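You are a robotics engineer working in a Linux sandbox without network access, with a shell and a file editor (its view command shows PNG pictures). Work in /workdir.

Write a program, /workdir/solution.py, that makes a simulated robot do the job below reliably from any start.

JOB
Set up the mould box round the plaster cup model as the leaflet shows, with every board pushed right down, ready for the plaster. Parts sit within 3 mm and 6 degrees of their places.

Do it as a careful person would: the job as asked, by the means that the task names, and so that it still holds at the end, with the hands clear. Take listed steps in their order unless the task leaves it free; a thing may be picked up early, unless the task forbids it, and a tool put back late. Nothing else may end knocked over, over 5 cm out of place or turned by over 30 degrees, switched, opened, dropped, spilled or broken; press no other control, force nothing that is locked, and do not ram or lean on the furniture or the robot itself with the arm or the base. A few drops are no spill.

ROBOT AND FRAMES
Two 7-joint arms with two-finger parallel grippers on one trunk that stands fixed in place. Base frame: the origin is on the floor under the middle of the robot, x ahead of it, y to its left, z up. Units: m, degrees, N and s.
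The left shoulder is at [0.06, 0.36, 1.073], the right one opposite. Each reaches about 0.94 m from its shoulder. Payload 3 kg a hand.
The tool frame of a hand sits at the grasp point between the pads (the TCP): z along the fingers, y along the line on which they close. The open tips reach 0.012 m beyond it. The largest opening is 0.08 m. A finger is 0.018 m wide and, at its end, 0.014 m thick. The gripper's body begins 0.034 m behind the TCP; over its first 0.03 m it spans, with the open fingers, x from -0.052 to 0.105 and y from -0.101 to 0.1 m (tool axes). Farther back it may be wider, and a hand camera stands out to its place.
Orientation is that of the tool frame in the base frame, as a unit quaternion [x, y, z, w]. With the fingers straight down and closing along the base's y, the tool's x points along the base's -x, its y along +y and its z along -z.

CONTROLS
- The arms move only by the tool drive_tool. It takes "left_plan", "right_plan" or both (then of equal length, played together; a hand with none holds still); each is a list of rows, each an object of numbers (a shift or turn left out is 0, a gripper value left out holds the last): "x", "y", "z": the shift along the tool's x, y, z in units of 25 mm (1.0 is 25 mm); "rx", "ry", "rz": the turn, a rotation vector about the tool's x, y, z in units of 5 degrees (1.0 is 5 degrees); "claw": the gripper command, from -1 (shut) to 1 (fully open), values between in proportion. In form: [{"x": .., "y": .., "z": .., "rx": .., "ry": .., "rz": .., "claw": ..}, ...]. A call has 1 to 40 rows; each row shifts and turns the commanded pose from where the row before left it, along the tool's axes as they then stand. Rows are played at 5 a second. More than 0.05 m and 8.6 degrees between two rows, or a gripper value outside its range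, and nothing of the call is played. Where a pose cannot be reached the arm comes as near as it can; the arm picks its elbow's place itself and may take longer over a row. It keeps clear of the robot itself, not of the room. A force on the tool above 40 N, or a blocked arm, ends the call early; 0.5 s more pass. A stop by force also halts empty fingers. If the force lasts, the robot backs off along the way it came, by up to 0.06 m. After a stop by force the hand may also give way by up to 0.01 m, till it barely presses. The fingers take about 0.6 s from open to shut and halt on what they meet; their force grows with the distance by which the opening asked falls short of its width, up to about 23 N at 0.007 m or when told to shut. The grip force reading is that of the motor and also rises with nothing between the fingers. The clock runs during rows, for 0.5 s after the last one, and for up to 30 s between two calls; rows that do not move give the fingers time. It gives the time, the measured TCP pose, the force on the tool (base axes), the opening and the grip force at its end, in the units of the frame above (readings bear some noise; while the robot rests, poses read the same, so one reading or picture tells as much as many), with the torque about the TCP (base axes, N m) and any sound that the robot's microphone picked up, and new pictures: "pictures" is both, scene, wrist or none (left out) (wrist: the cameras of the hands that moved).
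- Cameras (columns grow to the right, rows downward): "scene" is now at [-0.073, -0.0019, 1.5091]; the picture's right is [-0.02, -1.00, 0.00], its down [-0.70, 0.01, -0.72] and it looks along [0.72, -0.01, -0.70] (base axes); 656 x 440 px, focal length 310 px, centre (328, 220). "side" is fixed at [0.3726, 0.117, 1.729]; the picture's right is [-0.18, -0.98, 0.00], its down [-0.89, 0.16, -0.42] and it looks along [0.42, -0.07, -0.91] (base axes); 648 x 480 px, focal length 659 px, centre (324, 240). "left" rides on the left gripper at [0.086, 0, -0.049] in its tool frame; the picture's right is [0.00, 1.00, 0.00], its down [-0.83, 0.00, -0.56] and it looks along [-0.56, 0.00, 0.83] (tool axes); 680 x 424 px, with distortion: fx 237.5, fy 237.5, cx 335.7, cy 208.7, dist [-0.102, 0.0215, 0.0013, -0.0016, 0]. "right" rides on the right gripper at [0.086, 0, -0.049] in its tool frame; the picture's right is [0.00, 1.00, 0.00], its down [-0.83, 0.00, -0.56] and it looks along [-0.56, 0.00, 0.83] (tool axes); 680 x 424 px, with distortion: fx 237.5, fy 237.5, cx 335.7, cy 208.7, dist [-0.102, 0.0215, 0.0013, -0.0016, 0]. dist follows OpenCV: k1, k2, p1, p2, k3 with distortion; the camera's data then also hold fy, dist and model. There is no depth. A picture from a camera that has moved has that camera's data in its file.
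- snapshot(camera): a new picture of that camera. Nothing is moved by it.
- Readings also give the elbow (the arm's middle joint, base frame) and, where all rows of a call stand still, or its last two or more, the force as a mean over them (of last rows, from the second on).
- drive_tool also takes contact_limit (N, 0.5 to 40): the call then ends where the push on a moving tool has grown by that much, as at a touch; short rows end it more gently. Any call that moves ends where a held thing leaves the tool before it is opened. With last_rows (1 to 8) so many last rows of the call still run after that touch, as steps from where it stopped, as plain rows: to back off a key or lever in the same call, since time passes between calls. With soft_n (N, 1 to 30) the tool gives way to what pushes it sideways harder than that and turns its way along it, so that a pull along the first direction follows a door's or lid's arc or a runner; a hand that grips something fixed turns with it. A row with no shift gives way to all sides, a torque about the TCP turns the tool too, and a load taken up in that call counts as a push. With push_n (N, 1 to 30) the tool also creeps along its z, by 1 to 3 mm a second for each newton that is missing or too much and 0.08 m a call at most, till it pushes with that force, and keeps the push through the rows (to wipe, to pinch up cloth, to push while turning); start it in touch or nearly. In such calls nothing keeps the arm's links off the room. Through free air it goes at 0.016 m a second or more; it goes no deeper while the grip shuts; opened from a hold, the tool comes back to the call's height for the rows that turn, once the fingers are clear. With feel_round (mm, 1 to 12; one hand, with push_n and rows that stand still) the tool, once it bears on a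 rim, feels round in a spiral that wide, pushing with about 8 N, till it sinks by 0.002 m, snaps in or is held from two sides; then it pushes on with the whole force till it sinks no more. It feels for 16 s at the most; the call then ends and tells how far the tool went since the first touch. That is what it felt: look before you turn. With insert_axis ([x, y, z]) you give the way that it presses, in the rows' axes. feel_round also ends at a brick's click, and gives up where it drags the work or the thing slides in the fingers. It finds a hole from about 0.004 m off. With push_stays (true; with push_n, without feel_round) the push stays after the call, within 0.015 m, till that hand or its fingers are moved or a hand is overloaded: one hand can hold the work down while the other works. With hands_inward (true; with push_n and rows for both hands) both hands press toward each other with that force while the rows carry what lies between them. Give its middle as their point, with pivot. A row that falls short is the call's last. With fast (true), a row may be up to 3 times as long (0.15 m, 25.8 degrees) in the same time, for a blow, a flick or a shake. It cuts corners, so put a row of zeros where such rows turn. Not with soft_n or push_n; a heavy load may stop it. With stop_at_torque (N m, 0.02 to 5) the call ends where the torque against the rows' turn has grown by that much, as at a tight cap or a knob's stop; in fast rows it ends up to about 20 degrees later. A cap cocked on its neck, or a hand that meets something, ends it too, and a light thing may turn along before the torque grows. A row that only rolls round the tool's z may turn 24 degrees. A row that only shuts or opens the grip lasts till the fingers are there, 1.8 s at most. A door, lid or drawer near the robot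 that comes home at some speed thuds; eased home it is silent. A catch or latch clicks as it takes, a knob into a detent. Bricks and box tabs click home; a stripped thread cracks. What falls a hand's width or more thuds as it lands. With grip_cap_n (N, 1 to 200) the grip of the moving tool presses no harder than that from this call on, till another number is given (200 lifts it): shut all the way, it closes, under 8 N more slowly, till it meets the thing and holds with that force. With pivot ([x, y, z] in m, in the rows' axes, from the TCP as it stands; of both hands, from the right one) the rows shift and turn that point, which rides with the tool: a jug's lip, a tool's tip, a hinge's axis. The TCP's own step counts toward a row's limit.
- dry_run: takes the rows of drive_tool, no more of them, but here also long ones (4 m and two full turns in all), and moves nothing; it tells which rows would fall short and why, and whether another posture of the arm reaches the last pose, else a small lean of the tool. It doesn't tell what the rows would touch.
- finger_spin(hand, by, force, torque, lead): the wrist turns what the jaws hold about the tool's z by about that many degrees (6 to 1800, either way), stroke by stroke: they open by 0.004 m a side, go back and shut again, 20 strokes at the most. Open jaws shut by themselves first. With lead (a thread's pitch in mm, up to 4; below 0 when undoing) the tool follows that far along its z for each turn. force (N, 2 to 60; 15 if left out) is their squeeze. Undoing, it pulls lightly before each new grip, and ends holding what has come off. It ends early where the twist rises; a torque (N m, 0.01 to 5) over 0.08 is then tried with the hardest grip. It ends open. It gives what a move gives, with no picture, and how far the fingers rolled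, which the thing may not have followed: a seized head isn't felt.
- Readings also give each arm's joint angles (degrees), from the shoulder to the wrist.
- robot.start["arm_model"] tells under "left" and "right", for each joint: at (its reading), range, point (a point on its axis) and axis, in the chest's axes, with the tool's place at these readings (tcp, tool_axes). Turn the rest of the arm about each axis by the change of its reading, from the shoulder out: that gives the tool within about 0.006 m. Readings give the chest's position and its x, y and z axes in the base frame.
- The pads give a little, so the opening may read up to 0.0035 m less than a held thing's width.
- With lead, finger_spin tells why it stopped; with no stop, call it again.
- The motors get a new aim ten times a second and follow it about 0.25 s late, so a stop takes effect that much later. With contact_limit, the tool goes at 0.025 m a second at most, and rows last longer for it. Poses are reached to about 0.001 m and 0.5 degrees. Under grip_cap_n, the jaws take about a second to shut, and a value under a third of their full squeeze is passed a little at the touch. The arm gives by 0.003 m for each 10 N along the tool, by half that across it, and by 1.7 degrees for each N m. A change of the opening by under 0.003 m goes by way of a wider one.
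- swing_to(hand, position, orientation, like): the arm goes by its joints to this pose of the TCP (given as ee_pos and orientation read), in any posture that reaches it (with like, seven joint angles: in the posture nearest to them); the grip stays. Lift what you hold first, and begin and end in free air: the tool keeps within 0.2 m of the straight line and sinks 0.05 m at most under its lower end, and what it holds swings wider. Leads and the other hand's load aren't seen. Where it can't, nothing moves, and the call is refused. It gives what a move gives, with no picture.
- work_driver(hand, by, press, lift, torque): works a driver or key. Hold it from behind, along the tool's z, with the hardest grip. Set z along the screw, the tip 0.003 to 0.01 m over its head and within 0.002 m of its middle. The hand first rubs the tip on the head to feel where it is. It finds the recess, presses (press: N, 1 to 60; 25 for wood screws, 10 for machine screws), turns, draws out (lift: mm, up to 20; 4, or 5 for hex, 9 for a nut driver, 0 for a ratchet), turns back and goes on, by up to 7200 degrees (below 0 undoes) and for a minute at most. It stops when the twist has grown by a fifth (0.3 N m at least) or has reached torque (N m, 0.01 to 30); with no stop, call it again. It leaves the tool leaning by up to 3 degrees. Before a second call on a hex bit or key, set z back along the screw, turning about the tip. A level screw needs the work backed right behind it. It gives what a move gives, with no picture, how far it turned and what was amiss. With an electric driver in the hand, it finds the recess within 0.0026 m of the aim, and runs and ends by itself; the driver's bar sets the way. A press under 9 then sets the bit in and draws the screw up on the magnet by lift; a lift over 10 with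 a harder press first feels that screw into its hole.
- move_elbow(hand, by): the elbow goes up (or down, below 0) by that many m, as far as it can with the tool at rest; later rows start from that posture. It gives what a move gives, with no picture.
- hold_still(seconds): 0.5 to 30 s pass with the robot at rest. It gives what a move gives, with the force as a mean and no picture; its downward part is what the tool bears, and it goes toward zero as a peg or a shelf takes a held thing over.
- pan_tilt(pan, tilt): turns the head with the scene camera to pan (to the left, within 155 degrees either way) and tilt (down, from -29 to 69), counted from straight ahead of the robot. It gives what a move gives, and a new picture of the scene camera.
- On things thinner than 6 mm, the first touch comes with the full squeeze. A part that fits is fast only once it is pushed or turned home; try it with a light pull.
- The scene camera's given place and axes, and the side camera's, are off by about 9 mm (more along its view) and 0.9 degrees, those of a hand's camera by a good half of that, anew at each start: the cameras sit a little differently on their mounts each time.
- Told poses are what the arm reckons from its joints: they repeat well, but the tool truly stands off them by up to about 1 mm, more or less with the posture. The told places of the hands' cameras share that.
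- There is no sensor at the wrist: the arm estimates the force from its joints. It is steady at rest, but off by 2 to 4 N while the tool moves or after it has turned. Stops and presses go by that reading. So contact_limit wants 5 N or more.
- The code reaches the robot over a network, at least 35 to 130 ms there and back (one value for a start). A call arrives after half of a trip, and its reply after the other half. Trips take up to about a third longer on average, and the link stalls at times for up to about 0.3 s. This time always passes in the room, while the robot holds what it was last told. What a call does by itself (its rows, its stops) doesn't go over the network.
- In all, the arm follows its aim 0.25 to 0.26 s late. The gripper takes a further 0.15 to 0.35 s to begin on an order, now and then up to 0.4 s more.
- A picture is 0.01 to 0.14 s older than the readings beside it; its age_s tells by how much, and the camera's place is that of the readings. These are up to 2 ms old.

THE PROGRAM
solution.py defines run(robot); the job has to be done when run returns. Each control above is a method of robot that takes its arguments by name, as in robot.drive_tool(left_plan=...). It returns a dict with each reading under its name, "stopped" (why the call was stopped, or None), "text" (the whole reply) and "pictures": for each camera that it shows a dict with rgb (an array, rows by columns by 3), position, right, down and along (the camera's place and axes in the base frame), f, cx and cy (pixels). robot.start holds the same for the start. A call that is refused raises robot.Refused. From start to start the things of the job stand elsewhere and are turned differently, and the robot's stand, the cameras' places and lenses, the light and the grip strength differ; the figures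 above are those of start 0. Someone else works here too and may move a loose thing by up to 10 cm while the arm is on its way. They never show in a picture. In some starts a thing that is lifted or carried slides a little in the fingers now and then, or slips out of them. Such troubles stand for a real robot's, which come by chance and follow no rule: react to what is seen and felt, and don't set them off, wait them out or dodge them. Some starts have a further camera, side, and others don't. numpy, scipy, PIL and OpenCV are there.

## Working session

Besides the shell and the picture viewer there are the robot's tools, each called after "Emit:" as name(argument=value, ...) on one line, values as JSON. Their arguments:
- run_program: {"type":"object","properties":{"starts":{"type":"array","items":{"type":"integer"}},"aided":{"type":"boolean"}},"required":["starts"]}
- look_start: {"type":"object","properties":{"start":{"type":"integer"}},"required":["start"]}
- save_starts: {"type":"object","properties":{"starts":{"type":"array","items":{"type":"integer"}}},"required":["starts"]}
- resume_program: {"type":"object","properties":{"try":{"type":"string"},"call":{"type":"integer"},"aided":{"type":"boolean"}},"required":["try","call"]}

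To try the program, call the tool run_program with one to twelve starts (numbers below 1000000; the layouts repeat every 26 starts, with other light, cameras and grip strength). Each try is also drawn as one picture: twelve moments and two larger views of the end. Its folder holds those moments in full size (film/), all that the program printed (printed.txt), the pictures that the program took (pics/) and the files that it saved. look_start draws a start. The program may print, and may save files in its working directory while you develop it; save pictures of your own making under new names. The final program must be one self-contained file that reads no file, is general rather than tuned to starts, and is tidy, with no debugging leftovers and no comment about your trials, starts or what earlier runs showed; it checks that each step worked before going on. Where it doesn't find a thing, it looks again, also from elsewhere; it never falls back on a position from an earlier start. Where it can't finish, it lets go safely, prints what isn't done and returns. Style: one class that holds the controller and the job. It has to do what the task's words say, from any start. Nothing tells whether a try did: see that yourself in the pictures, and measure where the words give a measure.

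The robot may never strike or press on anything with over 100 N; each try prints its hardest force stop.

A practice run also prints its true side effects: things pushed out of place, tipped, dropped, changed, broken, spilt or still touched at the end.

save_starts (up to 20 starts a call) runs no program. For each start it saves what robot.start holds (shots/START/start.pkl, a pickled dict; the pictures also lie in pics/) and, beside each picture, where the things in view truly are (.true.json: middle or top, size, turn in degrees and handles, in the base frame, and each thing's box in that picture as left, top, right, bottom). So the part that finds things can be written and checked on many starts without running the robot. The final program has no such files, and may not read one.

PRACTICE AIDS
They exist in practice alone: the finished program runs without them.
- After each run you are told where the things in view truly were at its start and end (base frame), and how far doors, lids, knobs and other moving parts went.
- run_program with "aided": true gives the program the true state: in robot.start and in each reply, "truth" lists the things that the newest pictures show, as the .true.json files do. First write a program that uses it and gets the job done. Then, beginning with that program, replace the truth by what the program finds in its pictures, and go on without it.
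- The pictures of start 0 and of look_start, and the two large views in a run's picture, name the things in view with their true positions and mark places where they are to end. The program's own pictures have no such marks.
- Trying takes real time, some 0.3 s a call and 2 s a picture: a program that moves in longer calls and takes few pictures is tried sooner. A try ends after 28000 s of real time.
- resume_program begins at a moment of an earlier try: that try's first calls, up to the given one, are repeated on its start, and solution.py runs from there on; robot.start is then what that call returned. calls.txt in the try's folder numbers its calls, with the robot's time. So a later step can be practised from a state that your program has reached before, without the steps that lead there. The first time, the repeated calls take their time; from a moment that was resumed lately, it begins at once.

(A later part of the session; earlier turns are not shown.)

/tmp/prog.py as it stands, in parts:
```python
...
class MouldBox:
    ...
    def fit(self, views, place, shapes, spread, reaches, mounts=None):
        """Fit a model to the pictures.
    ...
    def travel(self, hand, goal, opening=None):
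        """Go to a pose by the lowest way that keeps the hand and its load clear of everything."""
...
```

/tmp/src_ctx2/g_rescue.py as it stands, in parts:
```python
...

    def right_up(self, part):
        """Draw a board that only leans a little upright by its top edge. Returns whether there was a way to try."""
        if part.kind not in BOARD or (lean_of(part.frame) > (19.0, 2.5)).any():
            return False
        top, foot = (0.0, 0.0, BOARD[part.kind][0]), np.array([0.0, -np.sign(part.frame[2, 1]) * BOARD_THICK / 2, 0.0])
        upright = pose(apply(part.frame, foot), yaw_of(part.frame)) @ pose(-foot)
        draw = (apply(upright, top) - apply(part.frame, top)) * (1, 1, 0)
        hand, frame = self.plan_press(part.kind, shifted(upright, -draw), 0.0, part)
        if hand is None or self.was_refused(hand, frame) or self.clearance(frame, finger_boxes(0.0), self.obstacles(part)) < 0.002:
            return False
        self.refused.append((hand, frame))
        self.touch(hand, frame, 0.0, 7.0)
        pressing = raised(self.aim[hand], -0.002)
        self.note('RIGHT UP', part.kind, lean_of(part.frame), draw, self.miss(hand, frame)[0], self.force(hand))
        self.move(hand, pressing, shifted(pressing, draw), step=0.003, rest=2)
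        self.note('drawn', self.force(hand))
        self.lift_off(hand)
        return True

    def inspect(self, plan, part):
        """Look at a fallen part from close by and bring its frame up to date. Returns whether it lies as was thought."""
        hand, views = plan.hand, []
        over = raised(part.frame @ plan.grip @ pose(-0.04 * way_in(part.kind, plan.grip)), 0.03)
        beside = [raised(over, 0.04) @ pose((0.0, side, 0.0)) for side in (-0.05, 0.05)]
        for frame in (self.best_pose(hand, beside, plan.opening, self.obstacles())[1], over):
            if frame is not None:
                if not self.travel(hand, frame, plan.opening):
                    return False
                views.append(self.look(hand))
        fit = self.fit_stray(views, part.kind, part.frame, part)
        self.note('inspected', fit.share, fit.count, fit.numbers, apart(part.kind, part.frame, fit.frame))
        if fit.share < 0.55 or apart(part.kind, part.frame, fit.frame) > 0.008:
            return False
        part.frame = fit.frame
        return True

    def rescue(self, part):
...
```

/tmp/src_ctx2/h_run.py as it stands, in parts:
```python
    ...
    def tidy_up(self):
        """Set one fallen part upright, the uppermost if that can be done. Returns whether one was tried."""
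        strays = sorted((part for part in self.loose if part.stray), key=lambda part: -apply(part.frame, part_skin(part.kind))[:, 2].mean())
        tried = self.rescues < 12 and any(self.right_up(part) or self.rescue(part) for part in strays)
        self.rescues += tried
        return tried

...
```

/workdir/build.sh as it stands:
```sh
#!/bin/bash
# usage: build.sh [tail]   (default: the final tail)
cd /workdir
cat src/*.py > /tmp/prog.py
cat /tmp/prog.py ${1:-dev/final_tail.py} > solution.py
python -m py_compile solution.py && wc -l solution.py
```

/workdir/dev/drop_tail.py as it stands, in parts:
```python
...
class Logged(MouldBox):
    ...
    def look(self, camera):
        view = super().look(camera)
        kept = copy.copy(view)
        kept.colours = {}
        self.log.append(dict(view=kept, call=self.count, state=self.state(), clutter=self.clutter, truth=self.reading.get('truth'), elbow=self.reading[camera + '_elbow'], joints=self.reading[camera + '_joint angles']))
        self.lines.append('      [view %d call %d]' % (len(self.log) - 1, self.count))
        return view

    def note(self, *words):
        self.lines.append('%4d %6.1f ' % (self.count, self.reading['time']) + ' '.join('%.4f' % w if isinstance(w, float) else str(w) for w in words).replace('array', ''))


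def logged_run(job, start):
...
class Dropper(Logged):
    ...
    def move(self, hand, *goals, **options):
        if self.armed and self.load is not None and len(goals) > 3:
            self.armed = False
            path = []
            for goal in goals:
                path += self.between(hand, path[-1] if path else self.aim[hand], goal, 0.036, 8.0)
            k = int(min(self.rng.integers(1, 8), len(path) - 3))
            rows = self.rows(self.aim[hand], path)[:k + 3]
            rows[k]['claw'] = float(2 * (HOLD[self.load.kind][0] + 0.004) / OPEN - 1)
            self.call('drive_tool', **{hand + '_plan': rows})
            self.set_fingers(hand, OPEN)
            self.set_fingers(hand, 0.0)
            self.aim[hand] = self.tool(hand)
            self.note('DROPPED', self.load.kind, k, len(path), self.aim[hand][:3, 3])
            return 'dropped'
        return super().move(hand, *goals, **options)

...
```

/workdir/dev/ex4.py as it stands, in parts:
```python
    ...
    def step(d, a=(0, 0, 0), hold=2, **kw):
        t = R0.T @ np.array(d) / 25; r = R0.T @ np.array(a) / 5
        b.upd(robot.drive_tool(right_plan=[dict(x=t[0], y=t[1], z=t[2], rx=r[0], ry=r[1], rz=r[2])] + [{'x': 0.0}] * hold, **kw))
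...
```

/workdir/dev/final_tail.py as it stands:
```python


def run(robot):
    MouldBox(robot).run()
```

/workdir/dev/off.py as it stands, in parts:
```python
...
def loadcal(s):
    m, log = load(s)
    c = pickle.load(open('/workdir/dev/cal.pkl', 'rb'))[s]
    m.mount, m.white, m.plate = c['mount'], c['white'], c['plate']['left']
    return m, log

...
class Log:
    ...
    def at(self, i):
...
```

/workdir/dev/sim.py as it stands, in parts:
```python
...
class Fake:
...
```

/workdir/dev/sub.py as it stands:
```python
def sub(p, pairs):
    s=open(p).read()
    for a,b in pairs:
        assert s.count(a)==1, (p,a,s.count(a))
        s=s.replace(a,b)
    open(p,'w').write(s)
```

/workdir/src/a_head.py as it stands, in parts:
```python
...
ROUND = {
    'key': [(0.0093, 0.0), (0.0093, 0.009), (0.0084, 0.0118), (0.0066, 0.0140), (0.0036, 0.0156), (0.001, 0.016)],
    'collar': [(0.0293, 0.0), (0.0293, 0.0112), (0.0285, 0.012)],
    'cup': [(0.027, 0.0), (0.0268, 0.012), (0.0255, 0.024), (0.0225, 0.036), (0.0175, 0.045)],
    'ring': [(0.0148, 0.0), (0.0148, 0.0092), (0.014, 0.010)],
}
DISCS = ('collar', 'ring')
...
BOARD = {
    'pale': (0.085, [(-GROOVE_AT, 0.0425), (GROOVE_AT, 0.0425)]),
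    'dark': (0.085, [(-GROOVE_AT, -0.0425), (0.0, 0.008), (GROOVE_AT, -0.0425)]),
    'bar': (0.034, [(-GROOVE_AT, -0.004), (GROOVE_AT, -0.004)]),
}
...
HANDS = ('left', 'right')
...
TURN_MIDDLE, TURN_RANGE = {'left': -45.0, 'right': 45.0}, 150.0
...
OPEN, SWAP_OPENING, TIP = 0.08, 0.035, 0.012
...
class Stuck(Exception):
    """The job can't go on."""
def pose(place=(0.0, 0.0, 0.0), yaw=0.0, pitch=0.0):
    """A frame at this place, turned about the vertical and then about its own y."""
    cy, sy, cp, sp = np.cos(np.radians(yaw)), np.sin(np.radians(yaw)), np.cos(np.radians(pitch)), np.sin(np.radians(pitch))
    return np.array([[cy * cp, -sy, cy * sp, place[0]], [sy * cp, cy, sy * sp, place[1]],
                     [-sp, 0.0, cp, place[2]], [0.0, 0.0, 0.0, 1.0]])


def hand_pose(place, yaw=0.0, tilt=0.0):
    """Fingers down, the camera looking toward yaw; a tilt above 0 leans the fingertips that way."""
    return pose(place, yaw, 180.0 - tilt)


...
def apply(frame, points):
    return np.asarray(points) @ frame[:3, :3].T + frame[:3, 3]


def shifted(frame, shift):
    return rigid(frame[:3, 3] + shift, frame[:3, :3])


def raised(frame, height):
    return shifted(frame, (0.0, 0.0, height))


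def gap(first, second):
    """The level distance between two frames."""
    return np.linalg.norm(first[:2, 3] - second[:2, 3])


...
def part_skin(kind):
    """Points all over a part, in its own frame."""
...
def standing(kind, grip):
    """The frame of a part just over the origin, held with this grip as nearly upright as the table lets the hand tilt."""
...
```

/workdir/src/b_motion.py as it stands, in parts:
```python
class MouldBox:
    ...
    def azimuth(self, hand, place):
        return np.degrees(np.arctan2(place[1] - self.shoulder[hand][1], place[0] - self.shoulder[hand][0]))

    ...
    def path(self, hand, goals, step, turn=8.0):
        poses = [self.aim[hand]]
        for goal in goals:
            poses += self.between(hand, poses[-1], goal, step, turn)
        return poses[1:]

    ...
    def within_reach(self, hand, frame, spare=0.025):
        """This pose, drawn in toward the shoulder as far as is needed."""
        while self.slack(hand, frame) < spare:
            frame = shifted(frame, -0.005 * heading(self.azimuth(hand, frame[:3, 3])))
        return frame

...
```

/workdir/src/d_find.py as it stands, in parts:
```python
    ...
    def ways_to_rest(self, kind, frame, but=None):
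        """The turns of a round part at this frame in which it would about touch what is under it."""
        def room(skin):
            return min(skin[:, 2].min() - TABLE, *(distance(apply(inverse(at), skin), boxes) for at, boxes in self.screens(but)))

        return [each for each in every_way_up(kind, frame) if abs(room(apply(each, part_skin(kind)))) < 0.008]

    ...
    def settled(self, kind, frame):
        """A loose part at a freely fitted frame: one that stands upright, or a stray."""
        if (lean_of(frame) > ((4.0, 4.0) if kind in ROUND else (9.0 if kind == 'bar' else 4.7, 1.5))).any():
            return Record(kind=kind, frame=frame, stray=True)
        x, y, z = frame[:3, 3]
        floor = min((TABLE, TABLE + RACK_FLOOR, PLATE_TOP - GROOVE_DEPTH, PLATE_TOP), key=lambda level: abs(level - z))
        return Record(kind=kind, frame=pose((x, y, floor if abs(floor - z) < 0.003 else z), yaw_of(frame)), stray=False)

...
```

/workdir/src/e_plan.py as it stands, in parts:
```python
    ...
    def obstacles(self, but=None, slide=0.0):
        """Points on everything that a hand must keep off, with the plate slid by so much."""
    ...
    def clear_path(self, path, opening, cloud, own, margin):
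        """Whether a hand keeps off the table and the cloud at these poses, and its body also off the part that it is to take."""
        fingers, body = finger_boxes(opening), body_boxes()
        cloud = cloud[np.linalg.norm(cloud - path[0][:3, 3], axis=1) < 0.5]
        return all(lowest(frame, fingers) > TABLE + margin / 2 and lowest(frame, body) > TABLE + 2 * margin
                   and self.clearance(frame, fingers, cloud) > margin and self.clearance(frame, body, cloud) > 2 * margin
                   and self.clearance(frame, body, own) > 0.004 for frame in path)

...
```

```bash
cd /workdir/dev && cat > /tmp/ed2.py <<'E'
import sys; sys.path.insert(0,'/workdir/dev')
from sub import sub
sub('../src/g_rescue.py',[
('''    def right_up(self, part):''','''    def examine(self, part):
        """Look at a round part from close by and from several sides, and note how it lies."""
        kind, cloud, views = part.kind, self.obstacles(), []
        skin = apply(part.frame, part_skin(kind))
        top = np.r_[skin[:, :2].mean(0), skin[:, 2].max()]
        hand = min(HANDS, key=lambda hand: np.linalg.norm(top - self.shoulder[hand]))
        for turn in (-75.0, 0.0, 75.0):
            over = hand_pose(top, self.azimuth(hand, top) + 0.5 * TURN_MIDDLE[hand] + turn)
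            frames = (self.within_reach(hand, raised(over, height), 0.01) for height in np.arange(0.045, 0.2, 0.015))
            frame = next((frame for frame in frames if self.clear_path([frame], OPEN, cloud, skin, 0.012)), None)
            if frame is not None and self.travel(hand, frame, OPEN):
                views.append(self.look(hand))
        guesses = [part.frame] + self.ways_to_rest(kind, part.frame, part)
        fits = [self.fit_stray(views, kind, guess, part) for guess in guesses] if len(views) > 1 else []
        best = max(fits, key=lambda fit: fit.share * fit.count * (kind not in DISCS or fit.frame[2, 2] > -0.1), default=None)
        self.note('EXAMINED', kind, len(views), best and (float(best.share), best.count, apply(best.frame, part_skin(kind).mean(0)), best.frame[:3, 2]))
        if best is not None and best.share > 0.6:
            vars(part).update(vars(self.settled(kind, best.frame)))
        part.examined = True
        self.stands += [part.frame] * (not part.stray)

    def right_up(self, part):'''),
('''        part.frame = fit.frame
        return True
''','''        middle = part_skin(part.kind).mean(0)
        part.frame = fit.frame if part.kind in BOARD else shifted(part.frame, apply(fit.frame, middle) - apply(part.frame, middle))
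        return True
'''),
])
sub('../src/h_run.py',[
('''        strays = sorted(''','''        for part in self.loose:
            if part.kind in ROUND and not hasattr(part, 'examined') and (part.stray or all(gap(part.frame, stand) > 0.002 for stand in self.stands)):
                self.examine(part)
        strays = sorted('''),
])
E
python /tmp/ed2.py && cat > round_add.py <<'E'


class RoundDropper(Dropper):
    """Practice only: drops the round parts, and stops before the boards."""

    def put(self, plan, step):
        if self.victim is None:
            self.rng = np.random.default_rng(int(self.robot.start['pictures']['left']['rgb'].sum()))
            self.victim = {int(self.rng.integers(0, 2)), int(self.rng.integers(2, 4)), 4, 5, 6}
        number = next(n for n, each in enumerate(self.steps) if each is step)
        if number in self.victim:
            self.armed = True
            self.victim.discard(number)
        return Logged.put(self, plan, step)

    def attempt(self, step):
        if step.kind in BOARD:
            raise Stuck('enough')
        return super().attempt(step)


def run(robot):
    logged_run(RoundDropper(robot), robot.start)
E
sed -i 's/k = int(min(self.rng.integers(1, 8), len(path) - 3))/k = int(min(self.rng.integers(1, 9), len(path) - 3))/' drop_add.py
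cat tail.py drop_add.py round_add.py > round_tail.py; cat tail.py drop_add.py > drop_tail.py
cat > t60.py <<'E'
from sim import *
class R(Ideal):
    def fit_stray(s,views,kind,guess,but=None): return Record(frame=guess,share=.9,count=200,numbers=np.zeros(6))
    def set_fingers(s,hand,opening):
        s.robot.width=s.next_width; super().set_fingers(hand,opening); s.robot.width=0
    def plan_rescue(s,part):
        t=time.time(); p=super().plan_rescue(part); s.next_width=p and p.width
        if p: print('   time',time.time()-t,'stand lean',np.degrees(np.arccos(standing(p.kind,p.grip)[2,2])))
        return p
L=Log(18,174); m,_=L.at(57)
rng=np.random.default_rng(0)
for kind,place,lean in [('key',(.7608,-.111,.7735),90)]*4+[('key',(.79,-.2,.7493),90)]*2+[('key',(.79,-.2,.748),180),('key',(.76,-.11,.772),180),('cup',(.80,-.2,.7665),96),('collar',(.80,-.2,.7695),90),('ring',(.80,-.2,.755),90),('ring',(.76,-.11,.771),15)]:
    j=R(Fake(L.start)); j.quiet=True
    for k,v in vars(m).items():
        if k not in ('robot','reading','aim','load','refused'): setattr(j,k,copy.copy(v))
    j.loose=[p for p in j.loose if not p.stray]
    j.stands=[p.frame for p in j.loose]
    yaw=rng.uniform(0,360); j.loose.append(Record(kind=kind,stray=True,frame=pose(place,yaw,lean)@pose(-part_skin(kind).mean(0))))
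    j.note=lambda *w: print('  ',*w) if w[0] in ('RESCUE','onward','set down') else None
    j.next_width=0
    print('=====',kind,place,yaw,lean); j.tidy_up()
E
timeout 550 python t60.py 2>&1 | cut -c1-200
```

```text
===== key (0.7608, -0.111, 0.7735) 229.30620743572354 90
   time 0.7884862422943115 stand lean 20.00000000000001
   RESCUE key ('right', 1.853125716880462, 0.031599999999999996, array([-0.0113, -0.    ,  0.0065]), array([ 0.3061,  0.356 , -0.8829]))
   onward (False, array([ 0.8263, -0.1549,  0.7949]))
   set down [0.    0.    0.008]
===== key (0.7608, -0.111, 0.7735) 97.12321695499331 90
   time 1.0851576328277588 stand lean 55.37772006294819
   RESCUE key ('right', 6.715559377522707, 0.031599999999999996, array([-0.0069, -0.0003,  0.0056]), array([-0.1006, -0.2385, -0.9659]))
   onward (False, array([ 0.8472, -0.1387,  0.7977]))
   set down [-0.     0.     0.008]
===== key (0.7608, -0.111, 0.7735) 14.750468617030087 90
   time 0.702965259552002 stand lean 47.99999999999999
   RESCUE key ('right', 3.40592467122046, 0.031599999999999996, array([-0.005, -0.   ,  0.005]), array([-0., -0., -1.]))
   onward (False, array([ 0.8263, -0.1581,  0.7979]))
   set down [0.    0.    0.008]
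===== key (0.7608, -0.111, 0.7735) 5.949948790270474 90
   time 0.6897459030151367 stand lean 48.0
   RESCUE key ('right', 3.376295127749665, 0.031599999999999996, array([-0.005, -0.   ,  0.005]), array([-0., -0., -1.]))
   onward (False, array([ 0.8263, -0.1581,  0.7979]))
   set down [-0.    -0.     0.008]
===== key (0.79, -0.2, 0.7493) 292.77728611209807 90
   time 0.6846706867218018 stand lean 33.999999999999986
   RESCUE key ('right', 2.380681190060572, 0.031599999999999996, array([-0.0068, -0.    ,  0.0056]), array([-0.0937,  0.2231, -0.9703]))
   onward (False, array([ 0.8263, -0.1566,  0.7965]))
   set down [-0.    -0.     0.008]
===== key (0.79, -0.2, 0.7493) 328.5920078199798 90
   time 0.7476441860198975 stand lean 33.999999999999986
   RESCUE key ('right', 2.867937729764283, 0.031599999999999996, array([-0.0068, -0.    ,  0.0056]), array([-0.2065,  0.1261, -0.9703]))
   onward (False, array([ 0.8263, -0.1566,  0.7965]))
   set down [-0.    -0.     0.008]
===== key (0.79, -0.2, 0.748) 218.38887927618475 180
   time 0.8833351135253906 stand lean 124.0
   RESCUE key ('right', 10.762495699135354, 0.031599999999999996, array([-0.0003,  0.0006, -0.0018]), array([-0.0353,  0.2393, -0.9703]))
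   onward (False, array([ 0.8263, -0.1588,  0.8034]))
   set down [-0.     0.     0.008]
===== key (0.76, -0.11, 0.772) 262.6187619542394 180
   time 0.722271203994751 stand lean 110.0
   RESCUE key ('right', 6.904353150897209, 0.031599999999999996, array([-0.0015, -0.    , -0.0028]), array([ 0.0603,  0.4656, -0.8829]))
   onward (False, array([ 0.8263, -0.1597,  0.8026]))
   set down [-0.     0.     0.008]
===== cup (0.8, -0.2, 0.7665) 195.70499692755223 96
   time 0.263430118560791 stand lean 25.999999999999996
   RESCUE cup ('right', 1.8830257968544675, 0.067, array([-0.0079,  0.    ,  0.0117]), array([ 0.4519,  0.1271, -0.8829]))
   onward (False, array([ 0.7765, -0.2464,  0.8018]))
   set down [0.    0.    0.008]
===== collar (0.8, -0.2, 0.7695) 336.62607256359655 90
   time 0.19800686836242676 stand lean 47.99999999999999
   RESCUE collar ('right', 3.3118060093092807, 0.0716, array([-0.005,  0.   ,  0.006]), array([-0.,  0., -1.]))
   onward (False, array([ 0.8619, -0.0521,  0.8118]))
   set down [0.    0.    0.008]
===== ring (0.8, -0.2, 0.755) 293.70727948375156 90
   time 0.5778682231903076 stand lean 33.999999999999986
   RESCUE ring ('right', 2.3826450217199504, 0.0426, array([-0.0068,  0.    ,  0.0056]), array([-0.0973,  0.2215, -0.9703]))
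   onward (False, array([ 0.8263, -0.1749,  0.7983]))
   set down [-0.     0.     0.008]
===== ring (0.76, -0.11, 0.771) 0.9858600612533142 15
   time 0.2110912799835205 stand lean 0.0
   RESCUE ring ('right', 0.15345740899577345, 0.0426, array([-0.0001, -0.0007,  0.0159]), array([-0.2109,  0.2513, -0.9446]))
   onward (False, array([ 0.8463, -0.1521,  0.79  ]))
   set down [0.    0.    0.008]
```

```bash
cd /workdir && ./build.sh dev/round_tail.py
```

```text
2192 solution.py
```

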